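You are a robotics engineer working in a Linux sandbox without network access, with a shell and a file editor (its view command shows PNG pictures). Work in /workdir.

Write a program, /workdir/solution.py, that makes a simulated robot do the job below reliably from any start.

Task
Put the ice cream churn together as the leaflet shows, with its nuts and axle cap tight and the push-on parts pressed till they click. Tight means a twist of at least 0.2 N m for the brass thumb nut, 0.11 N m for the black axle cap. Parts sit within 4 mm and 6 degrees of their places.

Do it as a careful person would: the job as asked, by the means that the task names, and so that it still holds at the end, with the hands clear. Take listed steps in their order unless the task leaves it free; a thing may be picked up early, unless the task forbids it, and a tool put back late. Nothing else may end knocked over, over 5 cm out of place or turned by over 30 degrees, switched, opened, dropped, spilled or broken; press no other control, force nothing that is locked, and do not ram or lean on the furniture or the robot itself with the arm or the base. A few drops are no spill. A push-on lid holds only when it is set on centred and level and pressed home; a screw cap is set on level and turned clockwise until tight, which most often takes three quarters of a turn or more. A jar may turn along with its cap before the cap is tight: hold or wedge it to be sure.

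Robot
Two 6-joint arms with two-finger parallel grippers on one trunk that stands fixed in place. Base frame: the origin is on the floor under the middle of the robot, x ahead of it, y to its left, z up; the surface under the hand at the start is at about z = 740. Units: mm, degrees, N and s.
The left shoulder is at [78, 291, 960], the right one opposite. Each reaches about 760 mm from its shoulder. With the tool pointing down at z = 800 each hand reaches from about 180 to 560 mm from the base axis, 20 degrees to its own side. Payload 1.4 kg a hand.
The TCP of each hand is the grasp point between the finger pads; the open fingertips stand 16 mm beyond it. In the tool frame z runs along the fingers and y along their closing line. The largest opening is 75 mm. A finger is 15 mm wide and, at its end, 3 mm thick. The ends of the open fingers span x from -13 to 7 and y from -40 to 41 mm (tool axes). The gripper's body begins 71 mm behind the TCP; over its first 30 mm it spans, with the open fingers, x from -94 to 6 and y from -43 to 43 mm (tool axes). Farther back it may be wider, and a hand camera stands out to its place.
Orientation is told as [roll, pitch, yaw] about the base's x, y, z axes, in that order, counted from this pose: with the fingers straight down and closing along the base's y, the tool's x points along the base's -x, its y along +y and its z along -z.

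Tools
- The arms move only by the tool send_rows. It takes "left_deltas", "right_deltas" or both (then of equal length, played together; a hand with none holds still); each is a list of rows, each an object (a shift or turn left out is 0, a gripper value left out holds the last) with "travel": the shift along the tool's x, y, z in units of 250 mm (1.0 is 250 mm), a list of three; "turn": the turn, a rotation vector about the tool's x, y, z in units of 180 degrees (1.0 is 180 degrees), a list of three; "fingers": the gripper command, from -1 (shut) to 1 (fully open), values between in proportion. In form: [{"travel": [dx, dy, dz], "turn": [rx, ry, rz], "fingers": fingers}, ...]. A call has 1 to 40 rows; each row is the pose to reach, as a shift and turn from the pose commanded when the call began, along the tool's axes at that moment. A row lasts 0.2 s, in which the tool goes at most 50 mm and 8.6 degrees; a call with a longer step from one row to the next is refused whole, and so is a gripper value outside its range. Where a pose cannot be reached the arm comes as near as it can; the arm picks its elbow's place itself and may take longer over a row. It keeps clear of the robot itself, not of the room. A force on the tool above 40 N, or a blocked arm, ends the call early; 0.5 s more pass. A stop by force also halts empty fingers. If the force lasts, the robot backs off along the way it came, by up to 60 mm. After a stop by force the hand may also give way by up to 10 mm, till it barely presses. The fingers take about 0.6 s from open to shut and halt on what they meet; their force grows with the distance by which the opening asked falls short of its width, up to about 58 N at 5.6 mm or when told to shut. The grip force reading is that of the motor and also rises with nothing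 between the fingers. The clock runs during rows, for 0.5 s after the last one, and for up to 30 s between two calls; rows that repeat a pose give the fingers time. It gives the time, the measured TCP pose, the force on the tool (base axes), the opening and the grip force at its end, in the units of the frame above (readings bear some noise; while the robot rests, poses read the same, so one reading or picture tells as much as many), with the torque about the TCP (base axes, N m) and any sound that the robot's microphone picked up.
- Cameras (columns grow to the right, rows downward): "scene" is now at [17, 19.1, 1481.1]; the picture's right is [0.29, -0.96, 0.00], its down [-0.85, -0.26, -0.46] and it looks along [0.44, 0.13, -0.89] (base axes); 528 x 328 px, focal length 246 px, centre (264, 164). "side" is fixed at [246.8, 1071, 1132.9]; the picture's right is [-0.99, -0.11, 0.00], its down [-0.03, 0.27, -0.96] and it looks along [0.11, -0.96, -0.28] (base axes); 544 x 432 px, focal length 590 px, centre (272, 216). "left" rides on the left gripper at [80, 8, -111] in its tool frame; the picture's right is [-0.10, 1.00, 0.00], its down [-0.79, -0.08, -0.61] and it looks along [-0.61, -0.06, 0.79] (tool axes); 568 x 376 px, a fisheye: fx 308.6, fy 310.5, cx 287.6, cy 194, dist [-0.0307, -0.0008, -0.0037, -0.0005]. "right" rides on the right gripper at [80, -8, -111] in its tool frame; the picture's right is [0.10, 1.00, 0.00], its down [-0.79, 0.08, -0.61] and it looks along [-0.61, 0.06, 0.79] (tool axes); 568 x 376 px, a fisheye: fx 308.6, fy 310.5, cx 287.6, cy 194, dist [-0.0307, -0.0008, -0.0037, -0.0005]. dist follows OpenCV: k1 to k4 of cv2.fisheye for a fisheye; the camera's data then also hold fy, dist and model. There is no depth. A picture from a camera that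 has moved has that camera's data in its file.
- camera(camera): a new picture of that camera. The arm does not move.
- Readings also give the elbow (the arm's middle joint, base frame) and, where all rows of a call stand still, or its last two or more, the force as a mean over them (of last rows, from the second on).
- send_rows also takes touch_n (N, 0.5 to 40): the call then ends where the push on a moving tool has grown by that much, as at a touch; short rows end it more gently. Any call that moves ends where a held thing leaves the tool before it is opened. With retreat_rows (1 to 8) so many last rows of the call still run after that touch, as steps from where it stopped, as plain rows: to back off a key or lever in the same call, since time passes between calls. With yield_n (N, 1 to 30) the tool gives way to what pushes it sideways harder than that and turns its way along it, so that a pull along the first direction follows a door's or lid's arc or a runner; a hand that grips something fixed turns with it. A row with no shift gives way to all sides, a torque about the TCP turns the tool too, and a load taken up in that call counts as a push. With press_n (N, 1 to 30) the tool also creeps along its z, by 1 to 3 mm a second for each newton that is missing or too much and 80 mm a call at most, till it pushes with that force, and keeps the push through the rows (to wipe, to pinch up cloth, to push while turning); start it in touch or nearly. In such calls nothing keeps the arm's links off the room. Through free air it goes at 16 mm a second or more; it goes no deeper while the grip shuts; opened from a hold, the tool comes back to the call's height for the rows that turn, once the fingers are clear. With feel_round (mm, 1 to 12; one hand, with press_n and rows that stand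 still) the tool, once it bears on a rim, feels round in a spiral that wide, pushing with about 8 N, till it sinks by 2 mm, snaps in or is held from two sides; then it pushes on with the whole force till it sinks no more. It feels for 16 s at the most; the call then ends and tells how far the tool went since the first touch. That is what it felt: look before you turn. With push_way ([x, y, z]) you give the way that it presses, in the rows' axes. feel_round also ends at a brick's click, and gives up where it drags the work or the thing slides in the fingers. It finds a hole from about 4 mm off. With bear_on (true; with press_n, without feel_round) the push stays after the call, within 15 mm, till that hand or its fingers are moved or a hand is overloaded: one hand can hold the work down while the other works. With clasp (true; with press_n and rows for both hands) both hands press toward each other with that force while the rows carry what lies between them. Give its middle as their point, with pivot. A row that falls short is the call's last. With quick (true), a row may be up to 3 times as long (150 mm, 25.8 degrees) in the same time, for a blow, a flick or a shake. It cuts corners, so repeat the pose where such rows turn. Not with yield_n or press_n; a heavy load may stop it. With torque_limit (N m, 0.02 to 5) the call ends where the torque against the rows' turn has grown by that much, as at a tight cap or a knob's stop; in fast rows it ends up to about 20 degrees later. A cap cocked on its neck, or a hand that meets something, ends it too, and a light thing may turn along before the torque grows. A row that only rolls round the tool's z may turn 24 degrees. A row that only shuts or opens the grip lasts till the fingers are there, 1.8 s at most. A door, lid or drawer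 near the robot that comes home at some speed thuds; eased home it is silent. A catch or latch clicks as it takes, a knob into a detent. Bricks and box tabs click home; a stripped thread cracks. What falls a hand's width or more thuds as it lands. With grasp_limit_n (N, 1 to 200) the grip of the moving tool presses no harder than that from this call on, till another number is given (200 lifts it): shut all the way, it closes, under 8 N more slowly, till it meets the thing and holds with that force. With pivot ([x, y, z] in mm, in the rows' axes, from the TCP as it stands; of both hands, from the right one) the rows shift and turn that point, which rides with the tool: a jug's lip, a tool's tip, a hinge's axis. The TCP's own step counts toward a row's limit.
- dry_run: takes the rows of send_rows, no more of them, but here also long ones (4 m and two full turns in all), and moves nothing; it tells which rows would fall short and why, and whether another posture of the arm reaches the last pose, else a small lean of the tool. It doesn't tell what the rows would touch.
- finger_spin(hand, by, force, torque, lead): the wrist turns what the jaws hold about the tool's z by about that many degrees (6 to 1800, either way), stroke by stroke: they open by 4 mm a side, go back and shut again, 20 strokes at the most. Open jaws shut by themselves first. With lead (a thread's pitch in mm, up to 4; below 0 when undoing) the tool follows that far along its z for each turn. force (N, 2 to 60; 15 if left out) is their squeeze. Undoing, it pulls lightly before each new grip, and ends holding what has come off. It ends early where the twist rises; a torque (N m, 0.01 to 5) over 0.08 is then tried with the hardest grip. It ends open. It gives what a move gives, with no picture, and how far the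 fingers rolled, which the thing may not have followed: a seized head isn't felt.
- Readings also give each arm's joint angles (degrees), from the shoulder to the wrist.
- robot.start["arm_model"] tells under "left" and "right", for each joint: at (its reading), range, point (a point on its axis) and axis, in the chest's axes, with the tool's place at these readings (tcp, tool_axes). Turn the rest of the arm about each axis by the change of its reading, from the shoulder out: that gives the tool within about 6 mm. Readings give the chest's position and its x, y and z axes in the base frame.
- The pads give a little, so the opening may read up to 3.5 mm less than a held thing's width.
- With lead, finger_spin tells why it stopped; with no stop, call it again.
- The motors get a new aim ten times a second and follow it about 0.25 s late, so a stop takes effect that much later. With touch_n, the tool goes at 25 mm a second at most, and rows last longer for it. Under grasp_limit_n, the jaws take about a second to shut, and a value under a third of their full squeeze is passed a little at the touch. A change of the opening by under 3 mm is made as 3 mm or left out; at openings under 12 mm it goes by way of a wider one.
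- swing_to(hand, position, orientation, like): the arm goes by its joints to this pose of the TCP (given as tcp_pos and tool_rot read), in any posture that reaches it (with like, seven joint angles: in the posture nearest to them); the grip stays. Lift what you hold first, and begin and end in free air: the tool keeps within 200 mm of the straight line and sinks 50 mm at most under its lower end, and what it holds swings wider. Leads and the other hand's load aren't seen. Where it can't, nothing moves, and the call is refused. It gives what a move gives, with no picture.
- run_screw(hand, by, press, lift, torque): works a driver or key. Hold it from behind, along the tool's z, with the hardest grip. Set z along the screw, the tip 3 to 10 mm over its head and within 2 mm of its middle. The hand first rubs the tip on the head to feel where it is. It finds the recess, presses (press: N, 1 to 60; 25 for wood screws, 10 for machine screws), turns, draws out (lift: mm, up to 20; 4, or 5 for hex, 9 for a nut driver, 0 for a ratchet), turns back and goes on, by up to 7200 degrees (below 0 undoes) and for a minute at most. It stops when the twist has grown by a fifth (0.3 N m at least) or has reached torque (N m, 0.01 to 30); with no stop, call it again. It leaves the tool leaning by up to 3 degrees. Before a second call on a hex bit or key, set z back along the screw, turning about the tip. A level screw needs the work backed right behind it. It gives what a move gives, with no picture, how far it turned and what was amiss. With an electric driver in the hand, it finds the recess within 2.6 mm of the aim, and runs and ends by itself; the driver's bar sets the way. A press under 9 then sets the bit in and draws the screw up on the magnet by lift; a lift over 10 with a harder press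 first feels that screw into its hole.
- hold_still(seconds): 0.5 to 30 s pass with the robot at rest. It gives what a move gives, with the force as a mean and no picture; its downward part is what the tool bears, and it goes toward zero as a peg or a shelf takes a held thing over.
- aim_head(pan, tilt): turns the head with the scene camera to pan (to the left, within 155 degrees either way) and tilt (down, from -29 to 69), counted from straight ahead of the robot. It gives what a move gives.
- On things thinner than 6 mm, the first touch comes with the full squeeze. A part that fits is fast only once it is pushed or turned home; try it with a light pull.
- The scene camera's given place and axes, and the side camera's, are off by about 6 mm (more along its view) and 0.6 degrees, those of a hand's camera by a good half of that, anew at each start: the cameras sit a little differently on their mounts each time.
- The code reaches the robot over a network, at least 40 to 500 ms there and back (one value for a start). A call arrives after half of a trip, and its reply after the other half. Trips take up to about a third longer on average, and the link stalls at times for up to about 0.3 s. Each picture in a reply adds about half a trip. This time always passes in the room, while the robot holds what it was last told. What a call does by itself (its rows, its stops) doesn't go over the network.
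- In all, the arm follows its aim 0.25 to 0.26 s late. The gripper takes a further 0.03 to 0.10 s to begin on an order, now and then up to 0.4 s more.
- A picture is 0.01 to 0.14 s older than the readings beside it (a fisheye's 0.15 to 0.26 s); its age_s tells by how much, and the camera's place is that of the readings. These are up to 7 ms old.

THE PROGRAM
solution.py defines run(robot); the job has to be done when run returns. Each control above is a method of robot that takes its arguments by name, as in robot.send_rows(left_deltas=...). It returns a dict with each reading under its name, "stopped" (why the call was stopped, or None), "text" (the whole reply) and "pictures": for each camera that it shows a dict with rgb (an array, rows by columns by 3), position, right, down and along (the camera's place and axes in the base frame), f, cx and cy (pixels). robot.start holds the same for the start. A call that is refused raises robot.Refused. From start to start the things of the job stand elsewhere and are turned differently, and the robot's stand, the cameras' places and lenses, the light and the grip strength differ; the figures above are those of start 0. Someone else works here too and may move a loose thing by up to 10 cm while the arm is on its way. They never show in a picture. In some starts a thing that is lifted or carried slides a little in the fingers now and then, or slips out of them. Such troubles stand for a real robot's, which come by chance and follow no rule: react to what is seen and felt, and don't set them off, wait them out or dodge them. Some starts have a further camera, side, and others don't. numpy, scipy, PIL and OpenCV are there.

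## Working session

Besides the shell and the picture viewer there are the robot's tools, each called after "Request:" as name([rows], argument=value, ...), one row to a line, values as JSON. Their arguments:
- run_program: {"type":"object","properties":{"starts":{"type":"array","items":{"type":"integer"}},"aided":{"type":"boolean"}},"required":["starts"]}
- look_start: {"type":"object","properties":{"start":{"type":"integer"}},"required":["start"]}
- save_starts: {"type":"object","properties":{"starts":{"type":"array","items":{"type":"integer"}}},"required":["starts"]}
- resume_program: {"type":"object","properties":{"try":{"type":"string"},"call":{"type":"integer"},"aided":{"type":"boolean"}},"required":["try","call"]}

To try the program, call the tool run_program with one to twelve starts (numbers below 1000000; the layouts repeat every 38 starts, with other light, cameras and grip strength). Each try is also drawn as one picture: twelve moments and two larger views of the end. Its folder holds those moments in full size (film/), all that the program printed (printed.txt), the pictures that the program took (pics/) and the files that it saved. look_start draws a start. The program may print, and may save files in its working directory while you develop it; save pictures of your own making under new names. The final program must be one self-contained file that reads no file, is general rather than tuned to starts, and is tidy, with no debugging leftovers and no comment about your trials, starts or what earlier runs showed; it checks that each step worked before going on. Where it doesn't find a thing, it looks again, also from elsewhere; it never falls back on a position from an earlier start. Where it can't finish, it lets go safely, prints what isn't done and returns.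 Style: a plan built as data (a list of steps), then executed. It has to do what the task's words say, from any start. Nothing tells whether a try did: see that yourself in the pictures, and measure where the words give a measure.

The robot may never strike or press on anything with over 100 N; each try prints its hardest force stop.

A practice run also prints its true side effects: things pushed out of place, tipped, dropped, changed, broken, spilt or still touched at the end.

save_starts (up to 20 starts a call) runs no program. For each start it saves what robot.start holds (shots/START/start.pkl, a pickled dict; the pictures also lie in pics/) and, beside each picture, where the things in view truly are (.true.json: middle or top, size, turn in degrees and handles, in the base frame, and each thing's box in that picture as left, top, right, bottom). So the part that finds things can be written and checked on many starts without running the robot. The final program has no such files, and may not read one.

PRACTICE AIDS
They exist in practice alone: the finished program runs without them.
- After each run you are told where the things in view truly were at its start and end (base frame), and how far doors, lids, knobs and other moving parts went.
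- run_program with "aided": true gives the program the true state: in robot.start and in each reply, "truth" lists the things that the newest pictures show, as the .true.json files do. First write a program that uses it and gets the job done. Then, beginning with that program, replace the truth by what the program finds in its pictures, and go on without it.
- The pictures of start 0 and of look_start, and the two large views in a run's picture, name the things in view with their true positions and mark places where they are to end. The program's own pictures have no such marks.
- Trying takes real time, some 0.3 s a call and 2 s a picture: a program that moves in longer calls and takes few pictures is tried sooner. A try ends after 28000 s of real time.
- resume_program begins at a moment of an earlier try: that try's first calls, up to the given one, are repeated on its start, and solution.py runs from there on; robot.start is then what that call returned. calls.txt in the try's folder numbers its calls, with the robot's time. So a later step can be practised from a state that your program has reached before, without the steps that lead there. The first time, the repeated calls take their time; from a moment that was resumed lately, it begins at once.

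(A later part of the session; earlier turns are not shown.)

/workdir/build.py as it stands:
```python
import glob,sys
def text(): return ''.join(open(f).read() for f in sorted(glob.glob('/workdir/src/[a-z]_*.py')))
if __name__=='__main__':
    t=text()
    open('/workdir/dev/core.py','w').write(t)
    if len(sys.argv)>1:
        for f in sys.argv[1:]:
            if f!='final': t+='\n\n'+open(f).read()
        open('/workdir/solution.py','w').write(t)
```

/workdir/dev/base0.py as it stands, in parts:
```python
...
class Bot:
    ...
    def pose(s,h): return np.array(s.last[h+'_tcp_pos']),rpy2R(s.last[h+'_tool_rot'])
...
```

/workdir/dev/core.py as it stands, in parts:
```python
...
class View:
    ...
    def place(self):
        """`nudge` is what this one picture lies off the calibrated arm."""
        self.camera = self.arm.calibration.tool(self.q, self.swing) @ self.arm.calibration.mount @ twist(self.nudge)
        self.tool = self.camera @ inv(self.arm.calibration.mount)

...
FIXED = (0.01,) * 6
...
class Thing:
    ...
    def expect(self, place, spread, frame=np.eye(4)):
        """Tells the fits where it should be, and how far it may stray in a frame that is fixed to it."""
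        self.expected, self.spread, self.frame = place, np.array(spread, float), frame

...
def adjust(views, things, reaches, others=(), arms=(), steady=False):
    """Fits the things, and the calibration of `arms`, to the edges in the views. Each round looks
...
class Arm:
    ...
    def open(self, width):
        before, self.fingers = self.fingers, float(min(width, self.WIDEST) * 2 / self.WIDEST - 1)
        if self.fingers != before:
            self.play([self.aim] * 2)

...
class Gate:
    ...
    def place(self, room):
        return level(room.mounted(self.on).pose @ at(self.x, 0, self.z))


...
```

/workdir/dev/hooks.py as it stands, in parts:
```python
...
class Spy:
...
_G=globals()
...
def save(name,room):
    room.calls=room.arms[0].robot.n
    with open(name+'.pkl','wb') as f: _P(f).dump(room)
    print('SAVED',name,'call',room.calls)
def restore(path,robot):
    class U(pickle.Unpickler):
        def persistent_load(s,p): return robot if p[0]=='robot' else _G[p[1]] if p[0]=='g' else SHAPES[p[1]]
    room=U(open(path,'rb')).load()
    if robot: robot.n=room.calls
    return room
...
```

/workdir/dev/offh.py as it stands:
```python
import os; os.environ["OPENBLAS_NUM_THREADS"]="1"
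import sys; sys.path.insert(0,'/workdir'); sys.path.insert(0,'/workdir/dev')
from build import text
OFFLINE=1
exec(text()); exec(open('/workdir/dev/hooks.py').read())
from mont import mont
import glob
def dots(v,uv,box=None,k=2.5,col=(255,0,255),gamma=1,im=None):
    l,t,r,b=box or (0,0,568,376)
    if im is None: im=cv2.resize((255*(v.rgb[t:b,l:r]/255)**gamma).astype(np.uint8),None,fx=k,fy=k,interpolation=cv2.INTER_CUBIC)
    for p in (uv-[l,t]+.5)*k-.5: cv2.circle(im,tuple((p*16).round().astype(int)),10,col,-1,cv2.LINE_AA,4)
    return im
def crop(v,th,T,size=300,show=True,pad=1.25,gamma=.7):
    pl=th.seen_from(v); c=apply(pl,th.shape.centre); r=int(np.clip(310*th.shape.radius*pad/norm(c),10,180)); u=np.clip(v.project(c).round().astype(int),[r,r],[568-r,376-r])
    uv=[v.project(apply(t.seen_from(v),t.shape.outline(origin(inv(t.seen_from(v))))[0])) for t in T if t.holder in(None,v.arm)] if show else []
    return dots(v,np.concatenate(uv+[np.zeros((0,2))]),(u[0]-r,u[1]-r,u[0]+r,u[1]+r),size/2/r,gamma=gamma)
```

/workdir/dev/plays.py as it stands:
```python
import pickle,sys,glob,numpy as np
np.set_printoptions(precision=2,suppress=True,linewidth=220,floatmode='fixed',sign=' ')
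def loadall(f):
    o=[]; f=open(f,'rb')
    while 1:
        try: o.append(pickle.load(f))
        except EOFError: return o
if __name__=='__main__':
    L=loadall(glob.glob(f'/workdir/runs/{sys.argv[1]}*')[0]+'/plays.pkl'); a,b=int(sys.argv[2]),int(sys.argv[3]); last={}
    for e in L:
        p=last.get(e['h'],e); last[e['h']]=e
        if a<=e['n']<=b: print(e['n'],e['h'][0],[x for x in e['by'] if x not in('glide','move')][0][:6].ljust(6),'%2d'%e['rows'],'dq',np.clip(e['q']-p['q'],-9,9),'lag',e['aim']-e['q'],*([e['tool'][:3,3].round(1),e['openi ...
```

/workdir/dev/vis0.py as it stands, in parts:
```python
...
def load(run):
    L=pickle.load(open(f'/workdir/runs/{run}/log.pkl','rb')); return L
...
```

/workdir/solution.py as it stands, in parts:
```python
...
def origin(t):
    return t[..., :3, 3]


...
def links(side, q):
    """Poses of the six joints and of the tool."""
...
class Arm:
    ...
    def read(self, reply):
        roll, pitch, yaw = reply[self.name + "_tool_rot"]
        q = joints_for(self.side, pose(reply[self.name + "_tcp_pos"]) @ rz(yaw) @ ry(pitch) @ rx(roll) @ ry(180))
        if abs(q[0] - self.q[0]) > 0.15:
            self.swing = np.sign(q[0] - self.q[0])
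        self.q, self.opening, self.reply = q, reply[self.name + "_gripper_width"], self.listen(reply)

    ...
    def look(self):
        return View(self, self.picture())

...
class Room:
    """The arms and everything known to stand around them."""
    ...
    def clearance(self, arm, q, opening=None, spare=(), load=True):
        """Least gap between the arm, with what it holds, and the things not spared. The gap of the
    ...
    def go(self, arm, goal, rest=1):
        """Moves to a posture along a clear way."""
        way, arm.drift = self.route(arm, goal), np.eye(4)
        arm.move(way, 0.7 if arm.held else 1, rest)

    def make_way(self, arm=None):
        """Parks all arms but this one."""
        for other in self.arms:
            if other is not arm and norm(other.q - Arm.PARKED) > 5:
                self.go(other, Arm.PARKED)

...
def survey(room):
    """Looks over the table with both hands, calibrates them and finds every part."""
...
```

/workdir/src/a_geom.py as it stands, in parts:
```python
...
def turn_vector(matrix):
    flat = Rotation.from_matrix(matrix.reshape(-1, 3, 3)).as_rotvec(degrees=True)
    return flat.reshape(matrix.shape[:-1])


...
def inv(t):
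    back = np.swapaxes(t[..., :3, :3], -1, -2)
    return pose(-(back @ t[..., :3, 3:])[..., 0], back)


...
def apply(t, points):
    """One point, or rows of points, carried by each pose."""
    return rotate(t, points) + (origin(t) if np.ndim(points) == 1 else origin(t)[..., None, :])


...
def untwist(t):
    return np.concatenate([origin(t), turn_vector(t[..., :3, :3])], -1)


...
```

```bash
cd /workdir && ls shots/37/pics shots/34/pics; cat mont.py; python3 - <<'E'
import pickle,glob,cv2,numpy as np
from mont import mont
ims=[]
for s in (37,34):
    d=pickle.load(open(f'shots/{s}/start.pkl','rb'))
    for k,p in d['pictures'].items():
        print(s,k,np.round(p['position']))
        if k in('scene','side'): ims.append(cv2.resize(np.array(p['rgb'],np.uint8),(640,440)))
rows=[np.hstack((ims+[0*ims[0]])[i:i+2]) for i in range(0,len(ims),2)]
cv2.imwrite('v/a.png',np.vstack(rows)[...,::-1])
E
```

```text
shots/34/pics:
000_left.json
000_left.png
000_left.true.json
000_right.json
000_right.png
000_right.true.json
000_scene.json
000_scene.png
000_scene.true.json
000_side.json
000_side.png
000_side.true.json

shots/37/pics:
000_left.json
000_left.png
000_left.true.json
000_right.json
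000_right.png
000_right.true.json
000_scene.json
000_scene.png
000_scene.true.json
000_side.json
000_side.png
000_side.true.json
import sys
from PIL import Image, ImageDraw
def mont(files,out,cols=3,scale=1,rot=False,crop=None):
    ims=[Image.open(f).convert('RGB') if isinstance(f,str) else Image.fromarray(f) for f in files]
    if crop: ims=[i.crop(crop) for i in ims]
    if rot: ims=[i.rotate(180) for i in ims]
    ims=[i.resize((int(i.width*scale),int(i.height*scale)),Image.LANCZOS) for i in ims]
    W=max(i.width for i in ims);H=max(i.height for i in ims)
    m=Image.new('RGB',(W*min(cols,len(ims)),H*((len(ims)+cols-1)//cols)))
    for i,im in enumerate(ims):
        m.paste(im,((i%cols)*W,(i//cols)*H))
        if isinstance(files[i],str): ImageDraw.Draw(m).text(((i%cols)*W+3,(i//cols)*H+3),files[i].split('/')[-1],fill=(255,0,255))
    m.save(out)
if __name__=='__main__':
    import argparse
    p=argparse.ArgumentParser(); p.add_argument('f',nargs='+'); p.add_argument('-c',type=int,default=3); p.add_argument('-s',type=float,default=1); p.add_argument('-r',action='store_true'); p.add_argument('-o',default='v/a.png'); p.add_argument('-k',default=None)
    a=p.parse_args(); mont(a.f,a.o,a.c,a.s,a.r,tuple(map(int,a.k.split(','))) if a.k else None)
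37 scene [ 249.  370. 1788.]
37 right [ 185.  -74. 1111.]
37 left [ 155.  504. 1109.]
37 side [ 975. -497. 1234.]
34 scene [ 262.  133. 1839.]
34 right [ 159. -495. 1108.]
34 left [ 189.   57. 1110.]
34 side [ 266.  837. 1194.]
```

View /workdir/v/a.png

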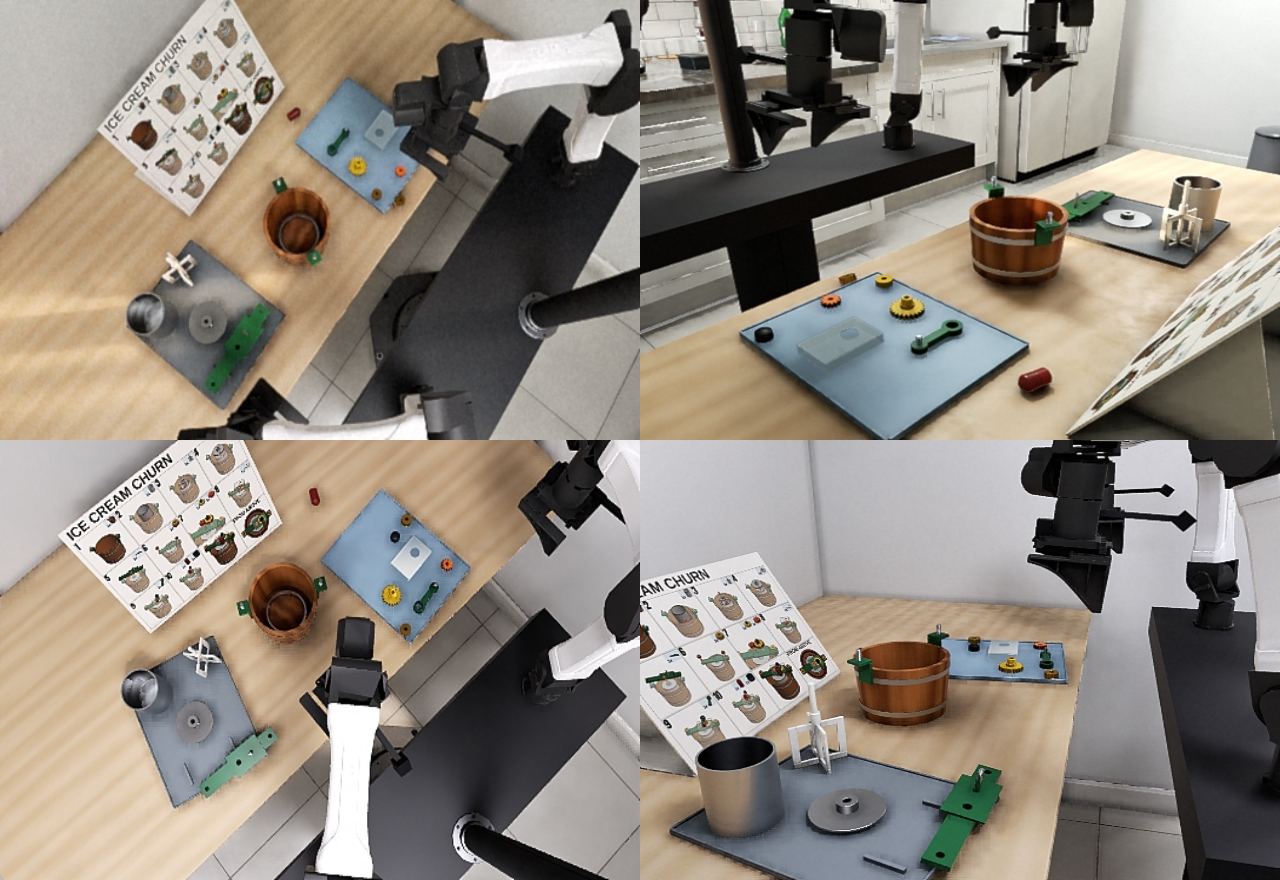

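```bash
cd /workdir && cat > dev/x4.py <<'E'
def run(robot):
    robot=Spy(robot); room=Room(robot); V=[]; cb=calibrate_by_details
    _G['calibrate_by_details']=lambda arms,views:(V.extend(views),cb(arms,views))[1]
    survey(room); room.sv=V; room.sw=[]
    for arm in room.arms[::-1]:
        room.make_way(arm)
        for q1,q6,zs in ((8,0,range(36,82,5)),(8,-90,range(76,40,-6))):
            for q2 in zs:
                q3=np.arange(25,150,.5); Q=np.stack([0*q3+q1,0*q3+q2,q3,np.clip(160-q2-q3,-80,80),0*q3+90,0*q3+q6],1)
                z=origin(links(arm.side,Q)[-1])[:,2]; q=Q[abs(z-(850 if arm.side<0 else 930)).argmin()]
                if room.clearance(arm,q)<15: continue
                try: room.go(arm,q,rest=3)
                except Trouble as t: print(t); continue
                v=arm.look(); v.reply=arm.reply['text']; room.sw.append(v)
                arm.read(robot.hold_still(seconds=1.5)); v=arm.look(); v.reply=arm.reply['text']; room.sw.append(v)
    save('sweep',room)
E
python3 build.py dev/hooks.py dev/x4.py && tail -3 solution.py
```

```text
                v=arm.look(); v.reply=arm.reply['text']; room.sw.append(v)
                arm.read(robot.hold_still(seconds=1.5)); v=arm.look(); v.reply=arm.reply['text']; room.sw.append(v)
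    save('sweep',room)
```

Request:
run_program(starts=[34,37,8], aided=true)

```text
start 34: the program ran to its end; ended at 214 s after 159 calls; force stops 0; side effects: none; picture: runs/033_start34/film.png
truly, at the start (base frame, mm): wooden churn pail middle [569.0, -9.0, 815.0], turned -116.0 degrees; cream can middle [637.0, 351.0, 798.0], turned -104.0 degrees; white dasher middle [614.0, 211.0, 818.0], turned -136.0 degrees; can lid middle [527.0, 316.0, 759.0], turned -104.0 degrees; green gear bridge middle [388.0, 289.0, 778.0], turned -94.0 degrees; large yellow gear middle [424.0, -231.0, 762.0], turned 32.0 degrees; brass thumb nut middle [343.0, -200.0, 755.0], turned 147.0 degrees; brass thumb nut middle [531.0, -382.0, 755.0], turned 97.0 degrees; small orange gear middle [385.0, -385.0, 753.0], turned -63.0 degrees; clear gear cover middle [456.0, -326.0, 757.0], turned -83.0 degrees; green crank middle [363.0, -291.0, 760.0], turned 8.0 degrees; black axle cap middle [521.0, -334.0, 756.0], turned -83.0 degrees; red crank grip middle [734.0, -247.0, 751.0], turned -114.0 degrees; blue gear board middle [474.0, -292.0, 745.0], turned -83.0 degrees
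truly, at the end (base frame, mm): wooden churn pail middle [569.0, -9.0, 815.0], turned -116.0 degrees; cream can middle [637.0, 351.0, 798.0], turned -104.0 degrees; white dasher middle [614.0, 211.0, 818.0], turned -136.0 degrees; can lid middle [527.0, 316.0, 759.0], turned -104.0 degrees; green gear bridge middle [388.0, 289.0, 778.0], turned -94.0 degrees; large yellow gear middle [424.0, -231.0, 762.0], turned 32.0 degrees; brass thumb nut middle [343.0, -200.0, 755.0], turned 147.0 degrees; brass thumb nut middle [531.0, -382.0, 755.0], turned 97.0 degrees; small orange gear middle [385.0, -385.0, 753.0], turned -63.0 degrees; clear gear cover middle [456.0, -326.0, 757.0], turned -83.0 degrees; green crank middle [363.0, -291.0, 760.0], turned 8.0 degrees; black axle cap middle [521.0, -334.0, 756.0], turned -83.0 degrees; red crank grip middle [734.0, -247.0, 751.0], turned -114.0 degrees; grey can board middle [535.0, 314.0, 747.0], turned -104.0 degrees; churn leaflet middle [847.0, 63.0, 873.0], turned -92.0 degrees; blue gear board middle [474.0, -292.0, 745.0], turned -83.0 degrees
SAVED sweep call 159

start 37: the program ran to its end; ended at 222 s after 154 calls; force stops 0; side effects: none; picture: runs/033_start37/film.png
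truly, at the start (base frame, mm): wooden churn pail middle [484.0, 172.0, 815.0], turned -24.0 degrees; cream can middle [626.0, 523.0, 798.0], turned -87.0 degrees; white dasher middle [650.0, 413.0, 818.0], turned -103.0 degrees; can lid middle [531.0, 457.0, 759.0], turned -87.0 degrees; green gear bridge middle [440.0, 452.0, 780.0], turned -87.0 degrees; large yellow gear middle [470.0, -57.0, 762.0], turned -90.0 degrees; brass thumb nut middle [388.0, -29.0, 755.0], turned -84.0 degrees; brass thumb nut middle [334.0, -56.0, 750.0], turned -83.0 degrees; small orange gear middle [374.0, -117.0, 753.0], turned -92.0 degrees; clear gear cover middle [475.0, -174.0, 757.0], turned 90.0 degrees; green crank middle [550.0, -79.0, 760.0], turned 0.0 degrees; black axle cap middle [383.0, -228.0, 756.0], turned -65.0 degrees; red crank grip middle [694.0, -65.0, 752.0], turned 75.0 degrees; blue gear board middle [495.0, -125.0, 745.0], turned -90.0 degrees; grey can board middle [539.0, 458.0, 747.0], turned -87.0 degrees
truly, at the end (base frame, mm): wooden churn pail middle [484.0, 172.0, 815.0], turned -24.0 degrees; cream can middle [626.0, 523.0, 798.0], turned -87.0 degrees; white dasher middle [650.0, 413.0, 818.0], turned -103.0 degrees; can lid middle [531.0, 457.0, 759.0], turned -87.0 degrees; green gear bridge middle [440.0, 452.0, 780.0], turned -87.0 degrees; large yellow gear middle [470.0, -57.0, 762.0], turned -90.0 degrees; brass thumb nut middle [388.0, -29.0, 755.0], turned -84.0 degrees; brass thumb nut middle [334.0, -56.0, 750.0], turned -83.0 degrees; small orange gear middle [374.0, -117.0, 753.0], turned -92.0 degrees; clear gear cover middle [475.0, -174.0, 757.0], turned 90.0 degrees; green crank middle [550.0, -79.0, 760.0], turned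 0.0 degrees; black axle cap middle [383.0, -228.0, 756.0], turned -65.0 degrees; red crank grip middle [694.0, -65.0, 752.0], turned 75.0 degrees; grey can board middle [539.0, 458.0, 747.0], turned -87.0 degrees; churn leaflet middle [848.0, 106.0, 873.0], turned -86.0 degrees; blue gear board middle [495.0, -125.0, 745.0], turned -90.0 degrees
a move was refused: row 1 steps farther than a row can; nothing moved
a move was refused: row 1 steps farther than a row can; nothing moved
a move was refused: row 1 steps farther than a row can; nothing moved
a move was refused: row 1 steps farther than a row can; nothing moved
SAVED sweep call 150

start 8: the program ran to its end; ended at 227 s after 154 calls; force stops 0; side effects: none; picture: runs/033_start8/film.png
truly, at the start (base frame, mm): wooden churn pail middle [494.0, 108.0, 815.0], turned 178.0 degrees; cream can middle [724.0, 468.0, 790.0], turned -33.0 degrees; white dasher middle [577.0, 276.0, 810.0], turned -96.0 degrees; can lid middle [472.0, 422.0, 759.0], turned -81.0 degrees; green gear bridge middle [381.0, 408.0, 780.0], turned -81.0 degrees; large yellow gear middle [443.0, -121.0, 762.0], turned -49.0 degrees; brass thumb nut middle [376.0, -146.0, 755.0], turned -81.0 degrees; brass thumb nut middle [386.0, -210.0, 755.0], turned -81.0 degrees; small orange gear middle [365.0, -281.0, 753.0], turned 134.0 degrees; clear gear cover middle [469.0, -233.0, 757.0], turned -81.0 degrees; green crank middle [532.0, -144.0, 760.0], turned 9.0 degrees; black axle cap middle [550.0, -249.0, 756.0], turned -81.0 degrees; red crank grip middle [691.0, -113.0, 751.0], turned -9.0 degrees; blue gear board middle [486.0, -198.0, 745.0], turned -81.0 degrees; grey can board middle [480.0,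 424.0, 747.0], turned -81.0 degrees
truly, at the end (base frame, mm): wooden churn pail middle [494.0, 108.0, 815.0], turned 178.0 degrees; cream can middle [724.0, 468.0, 790.0], turned -33.0 degrees; white dasher middle [577.0, 276.0, 810.0], turned -96.0 degrees; can lid middle [472.0, 422.0, 759.0], turned -81.0 degrees; green gear bridge middle [381.0, 408.0, 780.0], turned -81.0 degrees; large yellow gear middle [443.0, -121.0, 762.0], turned -49.0 degrees; brass thumb nut middle [376.0, -146.0, 755.0], turned -81.0 degrees; brass thumb nut middle [386.0, -210.0, 755.0], turned -81.0 degrees; small orange gear middle [365.0, -281.0, 753.0], turned 134.0 degrees; clear gear cover middle [469.0, -233.0, 757.0], turned -81.0 degrees; green crank middle [532.0, -144.0, 760.0], turned 9.0 degrees; black axle cap middle [550.0, -249.0, 756.0], turned -81.0 degrees; red crank grip middle [691.0, -113.0, 751.0], turned -9.0 degrees; grey can board middle [480.0, 424.0, 747.0], turned -81.0 degrees; churn leaflet middle [845.0, 135.0, 873.0], turned -92.0 degrees
SAVED sweep call 154
```

```bash
cd /workdir/dev && cat > t31.py <<'E'
from offh import *
sift=cv2.SIFT_create(900,contrastThreshold=0.02)
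def feats(v):
    k,d=sift.detectAndCompute(cv2.cvtColor(v.rgb,cv2.COLOR_RGB2GRAY),v.clear); return np.array([x.pt for x in k])-.25,d
for s in sys.argv[1:]:
    room=restore(f'/workdir/runs/033_start{s}/sweep.pkl',None)
    T=[t for t in room.things[1:] if t.match>.2 and t.kind!='grip']
    for i,v in enumerate(room.sw):
        if i%2==0: q0=v.q; continue
        v.scatter=np.array([8,8,8,1,1,1.]); c0=v.camera; best=[]
        for t in T: t.expect(t.pose,FIXED)
        try:
          for d in ((0,0,0),(-8,0,-3),(-16,0,-6)):
            v.nudge=untwist(inv(c0)@pose(d)@c0); v.place()
            adjust([v],T,(6,4,3,2,1.5),room.things); best.append((np.average([t.match for t in T],weights=[t.sightings+1 for t in T]),v.camera))
        except Exception as e: print(e); continue
        m,c=max(best,key=lambda b:b[0]); p=apply(c0,[0,0,200])
        print(s,v.n,v.arm.name[0],v.q.round(),'creep %.1f'%abs(v.q-q0).max(),'m%.2f'%m,'err',(apply(c@inv(c0),p)-p).round(1),untwist(c@inv(c0))[3:].round(1))
E
python3 t31.py 34 37 | sed 's/\.00 / /g' | cut -c1-140
```

```text
34 54 r [ 8. 36. 87. 37. 90.  0.] creep 0.0 m0.47 err [ 0.3  0.2 -0. ] [ 0.  -0.1 -0. ]
34 58 r [ 8. 41. 79. 40. 90. -0.] creep 0.0 m0.46 err [ 0.7 -0.5  0. ] [ 0.   0.  -0.1]
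34 62 r [ 8. 46. 70. 44. 90.  0.] creep 0.0 m0.47 err [ 0.6 -0.2 -0.1] [-0.1  0.2 -0. ]
34 66 r [ 8. 51. 61. 48. 90.  0.] creep 0.0 m0.48 err [-0.4 -1.  -0.7] [-0.1  0.2 -0.2]
34 70 r [ 8. 56. 52. 52. 90. -0.] creep 0.0 m0.48 err [-4.7  0.1 -2.4] [-0.   0.6  0. ]
34 74 r [ 8. 61. 42. 57. 90.  0.] creep 0.0 m0.46 err [-8.7 -0.8 -4.9] [-0.   0.8  0.1]
34 78 r [ 8. 66. 32. 62. 90. -0.] creep 0.0 m0.41 err [-12.8  -2.1  -7.2] [ 0.   0.9 -0.1]
34 82 r [ 8. 70. 27. 63. 90.  0.] creep 0.0 m0.17 err [-17.4  -2.3  -4.5] [-0.5 -0.1 -0.2]
34 86 r [ 8. 76. 25. 58. 90.  0.] creep 0.0 m0.18 err [-6.6  3.7 -5. ] [0.4 0.6 0.3]
34 90 r [  8.  77.  21.  61.  90. -90.] creep 0.0 m0.14 err [-16.4  -4.3  -6.9] [ 0.2 -0.  -0.9]
34 94 r [  8.  71.  27.  63.  90. -90.] creep 0.0 m0.20 err [-17.4  -2.9  -5.7] [ 0.6 -0.2 -0.2]
34 98 r [  8.  64.  39.  57.  90. -90.] creep 0.0 m0.28 err [-10.2  -5.    0.1] [ 0.9 -0.9 -0.4]
34 102 r [  8.  58.  51.  51.  90. -90.] creep 0.0 m0.27 err [-6.8 -2.  -4.1] [-0.4  0.1 -0.2]
34 106 r [  8.  52.  63.  45.  90. -90.] creep 0.0 m0.39 err [-0.7 -2.8 -1.2] [-0.  -0.2 -0.3]
34 110 r [  8.  46.  73.  41.  90. -90.] creep 0.0 m0.41 err [-0.3 -2.4 -1.5] [-0.  -0.2 -0.4]
34 115 l [ 8. 36. 68. 56. 90.  0.] creep 0.0 m0.56 err [ 0.3 -1.8 -0.4] [-0.1 -0.1 -0.2]
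34 119 l [ 8. 41. 60. 59. 90. -0.] creep 0.0 m0.56 err [ 0.4 -2.6 -0.4] [-0.  -0.1 -0.2]
34 123 l [ 8. 45. 53. 62. 90. -0.] creep 0.0 m0.54 err [ 0.6 -2.2 -0.3] [-0.1 -0.1 -0.1]
34 127 l [ 8. 51. 43. 67. 90.  0.] creep 0.0 m0.54 err [ 0.3 -3.3  0. ] [-0.  -0.1 -0.3]
34 131 l [ 8. 56. 34. 71. 90. -0.] creep 0.0 m0.56 err [ 0.8 -2.  -0.4] [-0.  -0.  -0.2]
34 135 l [ 8. 61. 24. 75. 90. -0.] creep 0.2 m0.55 err [ 1.  -0.6 -0.4] [-0.  -0.  -0.1]
34 139 l [ 8. 66. 26. 68. 90.  0.] creep 0.0 m0.53 err [ 1.3  0.5 -1. ] [-0.1 -0.   0. ]
34 143 l [ 8. 71. 25. 63. 90. -0.] creep 0.0 m0.45 err [ 0.9  0.  -0.8] [ 0.  -0.2  0. ]
34 147 l [  8.  64.  25.  71.  90. -90.] creep 0.0 m0.41 err [ 0.4 -1.6 -1.9] [-1.   0.1 -0.2]
34 151 l [  8.  58.  34.  69.  90. -90.] creep 0.0 m0.46 err [ 0.8 -0.5 -1.5] [-0.2  0.2 -0.2]
34 155 l [  8.  52.  43.  65.  90. -90.] creep 0.0 m0.47 err [ 0.7 -0.7 -1.5] [-0.3  0.2 -0.2]
34 159 l [  8.  46.  55.  59.  90. -90.] creep 0.0 m0.48 err [ 0.5  0.1 -1.2] [-0.1  0.3 -0.1]
37 53 r [ 8. 36. 87. 37. 89.  1.] creep 0.0 m0.52 err [-2.1 -1.1 -1.2] [ 0.1  0.  -0.2]
37 57 r [ 8. 41. 79. 41. 90.  0.] creep 0.0 m0.45 err [-6.7 -0.3 -0.8] [ 0.1 -0.6 -0.1]
37 61 r [ 8. 46. 71. 44. 90.  0.] creep 0.0 m0.31 err [-8.6 -3.9 -2.5] [ 0.1  0.1 -0.7]
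37 65 r [ 8. 51. 60. 48. 90. -0.] creep 0.0 m0.22 err [-7.4  1.4 -5.8] [-0.6  1.7  0.3]
37 69 r [ 8. 56. 52. 52. 90. -0.] creep 0.0 m0.50 err [-14.6  -5.1  -3.9] [-0.   0.4 -0.2]
37 73 r [ 8. 61. 42. 57. 90. -0.] creep 0.0 m0.24 err [-18.5  -3.7  -5.6] [-0.   0.6 -0.4]
37 77 r [ 8. 66. 33. 61. 90.  0.] creep 0.0 m0.20 err [-17.3  -0.7  -6. ] [-0.4  0.4 -0.1]
37 81 r [ 8. 71. 26. 64. 90.  0.] creep 0.0 m0.11 err [-5.   4.1 -6.4] [0.4 0.5 0.9]
37 85 r [ 8. 78. 21. 61. 90. -0.] creep 0.0 m0.09 err [-6.3 -0.3 -5.1] [-0.1  0.1  0.6]
37 89 r [  8.  76.  25.  59.  90. -90.] creep 0.0 m0.16 err [-7.8 -8.2  4.3] [-0.  -0.5  0.5]
37 93 r [  8.  70.  28.  62.  90. -90.] creep 0.0 m0.13 err [-13.7   4.2  -3.5] [-0.4 -0.   1.1]
37 97 r [  8.  65.  38.  57.  90. -90.] creep 0.0 m0.16 err [-18.9  -1.   -3. ] [-0.1 -0.8  0.1]
37 101 r [  8.  58.  51.  51.  90. -90.] creep 0.0 m0.26 err [-11.4   0.1  -3.3] [-0.1  0.6  1.9]
37 105 r [  8.  52.  63.  45.  90. -90.] creep 0.0 m0.32 err [-13.6  -2.5  -8.9] [1.6 0.8 0.4]
37 109 r [  8.  46.  74.  40.  90. -90.] creep 0.1 m0.48 err [-7.  -4.8 -4.2] [ 0.4  0.3 -0.6]
37 114 l [ 8. 36. 69. 55. 89. -0.] creep 0.1 m0.47 err [ 0.4 -1.1 -0.3] [-0.1 -0.1 -0.1]
37 118 l [ 8. 41. 61. 58. 90. -0.] creep 0.0 m0.48 err [ 0.4 -1.5 -0.2] [-0.1 -0.2 -0.1]
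37 122 l [ 8. 46. 52. 62. 90.  0.] creep 0.0 m0.46 err [ 0.3 -1.7 -0.1] [-0.1 -0.2 -0.1]
37 126 l [ 8. 51. 43. 66. 90.  0.] creep 0.0 m0.46 err [ 0.6 -0.5 -0.1] [-0.  -0.2 -0. ]
37 130 l [ 8. 55. 35. 70. 90. -0.] creep 0.0 m0.46 err [0.8 0.1 0. ] [-0.  -0.2  0.1]
37 134 l [ 8. 61. 26. 74. 90.  0.] creep 0.0 m0.45 err [ 0.7 -0.8 -0. ] [-0.1 -0.2 -0.1]
37 138 l [ 8. 70. 20. 71. 90. -0.] creep 0.1 m0.44 err [ 1.5  0.6 -0.7] [ 0.1 -0.1  0.1]
37 142 l [ 8. 75. 18. 68. 90. -0.] creep 0.0 m0.42 err [ 2.2 -1.3  0.3] [-0.1 -0.3 -0.1]
37 146 l [  8.  53.  44.  64.  90. -90.] creep 0.0 m0.50 err [ 1.   0.  -1.7] [0.1 0.2 0.1]
37 150 l [  8.  46.  55.  59.  90. -90.] creep 0.1 m0.49 err [ 0.8  1.2 -1.6] [-0.   0.2  0.3]
```

```bash
cd /workdir/dev && python3 - <<'E'
from offh import *
from plays import loadall
for s in (34,37):
    room=restore(f'/workdir/runs/033_start{s}/sweep.pkl',None)
    for a in room.arms: print(s,a.name,a.calibration.errors.round(1))
    P=loadall(f'/workdir/runs/033_start{s}/plays.pkl')
    for e in P:
        if 50<e['n']<90: print(e['n'],e['q'].round(),(e['aim']-e['q']).round(1),e['force'],e['moment'])
print(room.sw[11].reply)
E
ls /workdir/runs/033_start37/film
```

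```text
34 left [ 0.00  1.40  2.70  0.00 -1.10 -0.00  0.60  0.60  0.40 -1.40  2.60  2.00  0.30  0.20  0.10  0.00  0.10 -0.00]
34 right [-0.20 -1.30  2.30 -0.20 -1.20  0.00  0.70  0.50  0.60  3.50  1.80  2.10  0.50 -0.00 -0.20  0.10 -0.20  0.00]
51 [  8.00  36.00  87.00  37.00  90.00   0.00] [ 0.10  0.70 -0.70 -0.40  0.20 -0.50] [-3.1, -1.0, 0.1] [-0.01, 0.02, 0.0]
55 [ 8.00 41.00 79.00 40.00 90.00 -0.00] [-0.10  0.80 -0.80  0.50  0.40 -0.20] [-3.7, -0.1, -0.6] [0.06, -0.04, -0.06]
59 [  8.00  46.00  70.00  44.00  90.00   0.00] [-0.10  0.90 -1.10  0.80 -0.10  0.20] [-5.2, -1.1, -0.4] [0.0, -0.01, 0.01]
63 [  8.00  51.00  61.00  48.00  90.00   0.00] [-0.10  1.00 -1.00  0.60 -0.00 -0.40] [-5.2, -1.2, -0.5] [-0.02, -0.01, -0.02]
67 [ 8.00 56.00 52.00 52.00 90.00 -0.00] [-0.10  1.10 -1.30  0.70  0.20 -0.30] [-3.2, -1.1, 0.4] [-0.01, -0.04, -0.02]
71 [  8.00  61.00  42.00  57.00  90.00   0.00] [-0.10  1.10 -1.30  0.80 -0.20  0.30] [-5.5, -0.4, -0.1] [0.0, -0.09, -0.01]
75 [ 8.00 66.00 32.00 62.00 90.00 -0.00] [-0.30  0.80 -0.60  0.30 -0.30 -0.30] [-4.6, -0.7, -0.3] [-0.03, -0.01, -0.01]
79 [  8.00  70.00  27.00  63.00  90.00   0.00] [-0.10  1.70 -2.40  1.30 -0.10  0.20] [-3.5, 0.2, -0.6] [-0.03, 0.01, -0.01]
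83 [  8.00  76.00  25.00  58.00  90.00   0.00] [-0.00  1.00 -0.80  0.30  0.30 -0.40] [-5.3, -0.8, 1.3] [0.02, -0.02, 0.01]
87 [  8.00  77.00  21.00  61.00  90.00 -90.00] [-0.00 -1.00  3.00 -1.60  0.10 -0.50] [-2.2, -0.1, 0.8] [0.02, -0.06, -0.01]
37 left [ 0.30 -0.20  2.30  0.10 -0.70  0.00 -0.30  0.10  0.00 -0.60 -1.00 -0.40  0.40  0.10  0.20  0.00 -0.00 -0.00]
37 right [-0.10  0.20  2.60 -0.00 -1.00 -0.00 -0.10  0.20  0.60  5.90  0.10 -2.70  0.10  0.10 -0.00  0.10 -0.10 -0.00]
54 [  8.00  41.00  79.00  41.00  90.00   0.00] [-0.30  1.10 -1.00  0.50  0.30 -0.40] [-4.5, -0.2, 0.5] [0.02, -0.01, -0.02]
58 [  8.00  46.00  71.00  44.00  90.00   0.00] [-0.10  1.40 -1.60  0.90 -0.10 -0.40] [-5.1, -0.4, -0.1] [-0.04, -0.02, -0.02]
62 [ 8.00 51.00 60.00 48.00 90.00 -0.00] [ 0.00  0.80 -0.50  0.30  0.40 -0.20] [-5.1, -1.2, -0.2] [0.0, -0.03, 0.01]
66 [ 8.00 56.00 52.00 52.00 90.00 -0.00] [-0.20  1.10 -1.20  0.70  0.40  0.30] [-5.7, -0.5, -0.8] [0.04, -0.03, 0.02]
70 [ 8.00 61.00 42.00 57.00 90.00 -0.00] [-0.30  0.90 -0.70  0.40  0.50  0.30] [-6.2, 0.5, -0.7] [0.01, -0.04, 0.04]
74 [  8.00  66.00  33.00  61.00  90.00   0.00] [-0.40  1.10 -1.30  0.90  0.40  0.10] [-6.6, 0.2, -0.8] [0.03, -0.02, 0.0]
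78 [  8.00  71.00  26.00  64.00  90.00   0.00] [-0.40  1.20 -1.30  0.90 -0.20 -0.30] [-5.1, -0.4, 0.0] [0.02, -0.04, -0.01]
82 [ 8.00 78.00 21.00 61.00 90.00 -0.00] [-0.10 -0.90  3.10 -2.60 -0.00 -0.20] [-2.5, -0.6, 0.7] [-0.01, 0.08, -0.07]
86 [  8.00  76.00  25.00  59.00  90.00 -90.00] [ 0.00 -1.00  0.60 -0.40  0.00 -0.30] [4.1, 0.8, -1.4] [0.01, 0.02, -0.01]
time: 130.4
left_tcp_pos: [203.7, 470.0, 1017.2]
left_tool_rot: [0.1, -5.2, 50.1]
left_contact_force: [1.5, 1.5, 0.5]
left_mean force: [1.25, 1.04, 0.96]
left_moment: [0.04, 0.02, -0.03]
left_gripper_width: 75.0
left_finger_force: 0.1
left_joint angles: [-49.8, -5.4, 0.0, 100.5, 79.6, 90.2, 0.3]
left_elbow: [57.1, 295.8, 1223.0]
right_tcp_pos: [598.8, -223.3, 851.0]
right_tool_rot: [0.0, -20.0, 8.2]
right_contact_force: [-5.5, -0.6, -1.4]
right_mean force: [-5.94, -0.58, -0.68]
right_moment: [0.02, -0.03, 0.04]
right_gripper_width: 75.0
right_finger_force: 0.0
right_joint angles: [8.1, 61.2, 0.0, 41.6, 57.3, 90.0, -0.1]
right_elbow: [308.9, -265.0, 1087.1]
chest position: [-0.1, 0.1, 960.0]
chest axes: [[1.0, 0.0, 0.0], [0.0, 1.0, 0.0], [0.0, 0.0, 1.0]]
00_0s.png
01_17s.png
02_30s.png
03_48s.png
04_59s.png
05_82s.png
06_114s.png
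07_135s.png
08_151s.png
09_179s.png
10_199s.png
11_222s.png
```

```bash
cd /workdir/dev && cat > t32.py <<'E'
from offh import *
out={}
for s in sys.argv[1:]:
    room=restore(f'/workdir/runs/033_start{s}/sweep.pkl',None)
    T=[t for t in room.things[1:] if t.match>.2 and t.kind!='grip']; last=np.eye(4); arm=None
    for t in T: t.expect(t.pose,FIXED)
    for i,v in enumerate(room.sw):
        if i%2==0: continue
        if v.arm is not arm: last=np.eye(4); arm=v.arm
        v.scatter=np.array([20,20,20,1.5,1.5,1.5]); c0=v.camera; best=[]
        for d in ((0,0,0),(-4,-1,-2),(4,1,2),(-8,-2,-4),(8,2,4),(-4,0,0),(4,0,0),(0,-4,0),(0,4,0)):
            v.nudge=untwist(inv(c0)@pose(d)@last@c0); v.place()
            adjust([v],T,(4,3,2,2,1.5),room.things); best.append((np.average([t.match for t in T],weights=[t.sightings+1 for t in T]),v.camera))
        m,c=max(best,key=lambda b:b[0]); p=apply(c0,[0,0,200]); last=c@inv(c0)
        read=links(arm.side,v.q)[-1]; true=c@inv(arm.calibration.mount)
        if arm.side<0 or i%4==1: print(s,v.arm.name[0],v.q.round(),'m%.2f'%m,'err',(apply(last,p)-p).round(1),untwist(last)[3:].round(1),'true-read',(origin(true)-origin(read)).round(1),turn_vector(true[:3,:3]@read[:3,:3].T).round(1))
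E
python3 t32.py 34 37 8 | sed 's/\.00 / /g; s/0 / /g;s/  */ /g' | cut -c1-140
```

```text
34 r [ 8. 36. 87. 37. 90. 0.] m0.47 err [ 0.3 0.2 -0. ] [-0. -0.1 -0. ] true-read [-1. -3.1 -4.1] [-2.1 3.7 -2.1]
34 r [ 8. 41. 79. 40. 90. -0.] m0.45 err [ 0.7 -0.4 0. ] [ 0. 0. -0.1] true-read [-0.8 -1. -4.1] [-2. 3.8 -1.8]
34 r [ 8. 46. 70. 44. 90. 0.] m0.47 err [ 0.6 -0.2 -0.1] [-0.2 0.2 -0. ] true-read [-0.3 -2.9 -4.2] [-2.2 3.9 -2.1]
34 r [ 8. 51. 61. 48. 90. 0.] m0.47 err [-0.4 -1. -0.7] [-0.2 0.2 -0.2] true-read [-1.6 -0.8 -4.7] [-2.2 4. -1.9]
34 r [ 8. 56. 52. 52. 90. -0.] m0.49 err [-4.7 0.1 -2.4] [-0. 0.6 0.1] true-read [-5. -2.4 -6.1] [-2.1 4.4 -1.9]
34 r [ 8. 61. 42. 57. 90. 0.] m0.46 err [-8.7 -0.7 -4.9] [-0.1 0.8 0.1] true-read [-8.7 -3. -8.6] [-2.1 4.7 -1.9]
34 r [ 8. 66. 32. 62. 90. -0.] m0.47 err [-12.7 -2.2 -7.5] [ 0.1 1.2 -0.1] true-read [-12.2 -4.4 -10.8] [-2. 5.1 -2.1]
34 r [ 8. 70. 27. 63. 90. 0.] m0.47 err [-14.9 -6.2 -9.1] [ 0.1 1.6 -0.3] true-read [-14.6 -5.4 -12.2] [-2. 5.5 -2. ]
34 r [ 8. 76. 25. 58. 90. 0.] m0.45 err [-13.3 -4.4 -10.3] [0.5 1.1 0.2] true-read [-13.2 -4.3 -14.2] [-1.6 4.9 -1.5]
34 r [ 8. 77. 21. 61. 90. -90.] m0.26 err [-16.5 -5.3 -10.5] [ 0.7 1. -0.3] true-read [-16.7 -6.1 -17.4] [-1.3 4.9 -2. ]
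34 r [ 8. 71. 27. 63. 90. -90.] m0.35 err [-15.4 -6. -8.8] [ 0. 0.7 -0.7] true-read [-16.2 -6.3 -14.7] [-2. 4.5 -2.4]
34 r [ 8. 64. 39. 57. 90. -90.] m0.36 err [-10. -4.9 -5.8] [-0.2 0.3 -0.5] true-read [-11.3 -5.2 -11.8] [-2.2 4.2 -2.2]
34 r [ 8. 58. 51. 51. 90. -90.] m0.37 err [-5.3 -4.1 -3.7] [-0. 0.1 -0.4] true-read [-6.8 -4.7 -9.7] [-2. 3.9 -2.1]
34 r [ 8. 52. 63. 45. 90. -90.] m0.39 err [-0.8 -2.9 -1.3] [-0. -0.2 -0.4] true-read [-2.8 -3.8 -7.3] [-2. 3.6 -2.1]
34 r [ 8. 46. 73. 41. 90. -90.] m0.41 err [-0.4 -2.5 -1.6] [ 0. -0.2 -0.4] true-read [-2.5 -3.9 -7.4] [-2. 3.6 -2.1]
34 l [ 8. 41. 60. 59. 90. -0.] m0.56 err [ 0.4 -2.6 -0.4] [-0. -0.1 -0.2] true-read [-0.1 -2.4 2.6] [ 1.7 -1.3 2.1]
34 l [ 8. 51. 43. 67. 90. 0.] m0.56 err [ 0.5 -3.3 -0.2] [-0.1 -0. -0.4] true-read [ 0.2 -3.3 2.6] [ 1.6 -1.2 2. ]
34 l [ 8. 61. 24. 75. 90. -0.] m0.55 err [ 1. -0.6 -0.4] [-0. -0. -0.1] true-read [ 0.4 -3.8 2.3] [ 1.7 -1.2 2. ]
34 l [ 8. 71. 25. 63. 90. -0.] m0.45 err [ 1. 0. -0.9] [-0. -0.1 0. ] true-read [ 0.1 -3.3 1.5] [ 1.7 -1.3 2.1]
34 l [ 8. 58. 34. 69. 90. -90.] m0.46 err [ 0.9 -0.5 -1.6] [-0.3 0.3 -0.2] true-read [-1.1 -2.3 3. ] [ 1.5 -0.9 1.9]
34 l [ 8. 46. 55. 59. 90. -90.] m0.48 err [ 0.6 0.1 -1.3] [-0.1 0.3 -0.1] true-read [-1.7 -1.4 3.7] [ 1.6 -0.9 1.9]
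37 r [ 8. 36. 87. 37. 89. 1.] m0.49 err [-1.9 -1.1 -1.1] [ 0.1 0.1 -0.2] true-read [-1.9 -6.8 -7.8] [-1.8 6.1 2.1]
37 r [ 8. 41. 79. 41. 90. 0.] m0.51 err [-5.6 0.1 -2.1] [ 0.3 -0.3 0. ] true-read [-5.6 -5.8 -8.7] [-1.6 5.8 2.3]
37 r [ 8. 46. 71. 44. 90. 0.] m0.5 err [-6.6 -3.9 -2.9] [ 0. -0. -0.2] true-read [-6.8 -7.1 -9.4] [-1.8 6.1 2.4]
37 r [ 8. 51. 60. 48. 90. -0.] m0.53 err [-11.5 -3.4 -3.2] [-0. 0.1 -0.1] true-read [-11.1 -9.3 -9.6] [-1.9 6.2 2.2]
37 r [ 8. 56. 52. 52. 90. -0.] m0.54 err [-14.9 -4.8 -3.1] [-0.2 -0. -0.2] true-read [-14.5 -10.5 -9.6] [-2.1 6.1 2.1]
37 r [ 8. 61. 42. 57. 90. -0.] m0.57 err [-18.7 -7.3 -4.6] [-0.2 0.3 -0.3] true-read [-18. -13. -11.] [-2.1 6.4 1.9]
37 r [ 8. 66. 33. 61. 90. 0.] m0.57 err [-21.9 -9.3 -5. ] [-0.3 0.4 -0.5] true-read [-20.9 -14.9 -11.2] [-2.2 6.6 1.8]
37 r [ 8. 71. 26. 64. 90. 0.] m0.54 err [-24.8 -11.3 -6.5] [-0.3 0.7 -0.7] true-read [-23.5 -16.8 -12.4] [-2.1 6.9 1.6]
37 r [ 8. 78. 21. 61. 90. -0.] m0.57 err [-26.5 -15.3 -6.9] [-0.5 0.6 -1.1] true-read [-25.6 -17.6 -12.8] [-2.3 6.8 1.5]
37 r [ 8. 76. 25. 59. 90. -90.] m0.47 err [-23.2 -14.7 -10.2] [-0.3 1.6 -0.9] true-read [-18.8 -18.4 -20.7] [-2.1 7.8 1.4]
37 r [ 8. 70. 28. 62. 90. -90.] m0.47 err [-22.6 -13.8 -8.3] [ 0.2 1. -1. ] true-read [-18.8 -17.7 -19. ] [-1.6 7.1 1.4]
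37 r [ 8. 65. 38. 57. 90. -90.] m0.47 err [-19.9 -12.1 -7.1] [ 0.2 0.6 -1. ] true-read [-16.6 -15.9 -17.7] [-1.6 6.8 1.3]
37 r [ 8. 58. 51. 51. 90. -90.] m0.5 err [-14.9 -9.2 -6.5] [-0.2 0.7 -0.8] true-read [-11.7 -12.7 -16.8] [-2. 6.8 1.5]
37 r [ 8. 52. 63. 45. 90. -90.] m0.53 err [-10.6 -6.9 -6.3] [ 0.3 0.9 -0.6] true-read [ -7.3 -10.7 -17.1] [-1.6 7. 1.7]
37 r [ 8. 46. 74. 40. 90. -90.] m0.48 err [-6.7 -5.5 -6.1] [ 1.1 0.8 -0.6] true-read [ -3.6 -9.8 -17.4] [-0.7 6.9 1.7]
37 l [ 8. 41. 61. 58. 90. -0.] m0.48 err [ 0.4 -1.5 -0.2] [-0.1 -0.2 -0.1] true-read [-0.3 -1.7 1.8] [-0.7 -0.6 -0.7]
37 l [ 8. 51. 43. 66. 90. 0.] m0.46 err [ 0.5 -0.5 -0. ] [-0. -0.2 -0. ] true-read [-0.2 -0.7 1.7] [-0.7 -0.6 -0.6]
37 l [ 8. 61. 26. 74. 90. 0.] m0.46 err [ 0.7 -0.8 -0. ] [-0.1 -0.2 -0.1] true-read [ 0.1 -0.9 1.6] [-0.7 -0.6 -0.7]
37 l [ 8. 75. 18. 68. 90. -0.] m0.46 err [ 2.3 -1.3 0.5] [-0.1 -0.4 -0.1] true-read [ 1.7 -1. 1.7] [-0.8 -0.7 -0.7]
37 l [ 8. 46. 55. 59. 90. -90.] m0.49 err [ 0.8 1.2 -1.6] [-0. 0.3 0.3] true-read [0.6 0.6 0.2] [-0.7 -0.1 -0.4]
8 r [ 8. 36. 87. 37. 89. 0.] m0.43 err [ 0.5 0.5 -1.5] [ 0.2 -0.1 0. ] true-read [-0.7 -2.1 1.4] [-1.1 -0.6 2.5]
8 r [ 8. 40. 79. 40. 90. -0.] m0.42 err [ 0.2 0.1 -1.1] [ 0.2 -0.6 -0.1] true-read [-1.6 -0. 1.4] [-1. -1.1 2.6]
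8 r [ 8. 46. 70. 44. 90. 0.] m0.41 err [ 0.6 1.1 -1.8] [ 0.4 -0.6 0.2] true-read [-0.7 -2.1 0.5] [-0.8 -1.1 2.7]
8 r [ 8. 51. 61. 48. 90. -0.] m0.46 err [ 1.1 -0.3 -1.8] [0.2 0. 0. ] true-read [-0.2 -0.6 1. ] [-1. -0.4 2.8]
8 r [ 8. 56. 52. 52. 90. 0.] m0.5 err [ 1.4 -0.5 -1.7] [ 0.2 -0. 0.1] true-read [ 0.2 -0.8 1. ] [-1. -0.4 2.8]
8 r [ 8. 61. 42. 57. 90. 0.] m0.48 err [ 0.7 -0.6 -0.5] [ 0.5 -0.8 0.1] true-read [-0.9 -1.1 1.3] [-0.7 -1.2 2.9]
8 r [ 8. 66. 33. 62. 90. 0.] m0.47 err [ 0.6 -0.5 -0.8] [ 0.4 -0.5 -0.2] true-read [-0.9 -0.7 1.2] [-0.8 -0.9 2.6]
8 r [ 8. 72. 24. 65. 90. -0.] m0.47 err [ 0.7 -2.7 -0.2] [ 0.1 -0.5 -0.4] true-read [-0.7 -2.6 1.9] [-1.1 -0.9 2.3]
8 r [ 8. 77. 25. 59. 90. -0.] m0.43 err [ 1.3 -0.4 0.5] [-0.1 -0.9 -0.1] true-read [-0.2 -0.8 2.2] [-1.3 -1.2 2.6]
8 r [ 8. 76. 25. 59. 90. -90.] m0.4 err [ 1.2 -0.1 -4. ] [ 0. 0.3 -0.1] true-read [ 2.1 2. -0.4] [-1.2 -0.1 2.6]
8 r [ 8. 70. 30. 61. 90. -90.] m0.44 err [ 1.2 0.4 -2.9] [ 0.2 0.1 -0.1] true-read [1.8 2.6 0.6] [-1. -0.3 2.7]
8 r [ 8. 64. 40. 56. 90. -90.] m0.45 err [ 1.3 -1.2 -2. ] [ 0.2 -0. -0.2] true-read [1.7 1.1 1.6] [-0.9 -0.4 2.6]
8 r [ 8. 58. 51. 51. 90. -90.] m0.44 err [ 0.9 -1.8 -1.8] [ 0.2 -0.2 -0.3] true-read [0.9 0.4 1.8] [-1. -0.6 2.4]
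8 r [ 8. 52. 62. 46. 90. -90.] m0.44 err [ 1. -0.2 -2.3] [ 0. 0. -0.1] true-read [1.2 2.2 1.6] [-1.1 -0.4 2.6]
8 r [ 8. 46. 73. 41. 90. -90.] m0.45 err [ 1. -0.7 -3.3] [ 0.2 0.2 -0.1] true-read [1.3 1.5 0.6] [-1. -0.3 2.6]
8 l [ 8. 40. 61. 58. 90. -0.] m0.45 err [ 0.4 -0.9 -0.6] [-0.2 -0. -0. ] true-read [-0.9 2.9 3.5] [-5.1 -1.5 1.7]
8 l [ 8. 51. 43. 66. 90. 0.] m0.44 err [-0.4 -0.3 -0.9] [-0.1 -0.2 -0. ] true-read [-1.7 3.9 2.6] [-5. -1.7 1.7]
8 l [ 8. 60. 27. 73. 90. -0.] m0.36 err [ 4.3 -1.9 -5.5] [-0.1 0.9 -0. ] true-read [ 3.6 2.6 -1.1] [-4.9 -0.6 1.8]
8 l [ 8. 64. 27. 71. 90. -90.] m0.48 err [ 3.9 -1.1 -6.1] [-0.5 0.5 0.3] true-read [ 1. 3.7 -5.5] [-5.4 -1. 1.9]
8 l [ 8. 53. 43. 64. 90. -90.] m0.48 err [ 0.1 0.5 -0.6] [-0.3 -0.2 0.1] true-read [-3.2 4.7 0.5] [-5.3 -1.7 1.5]
```

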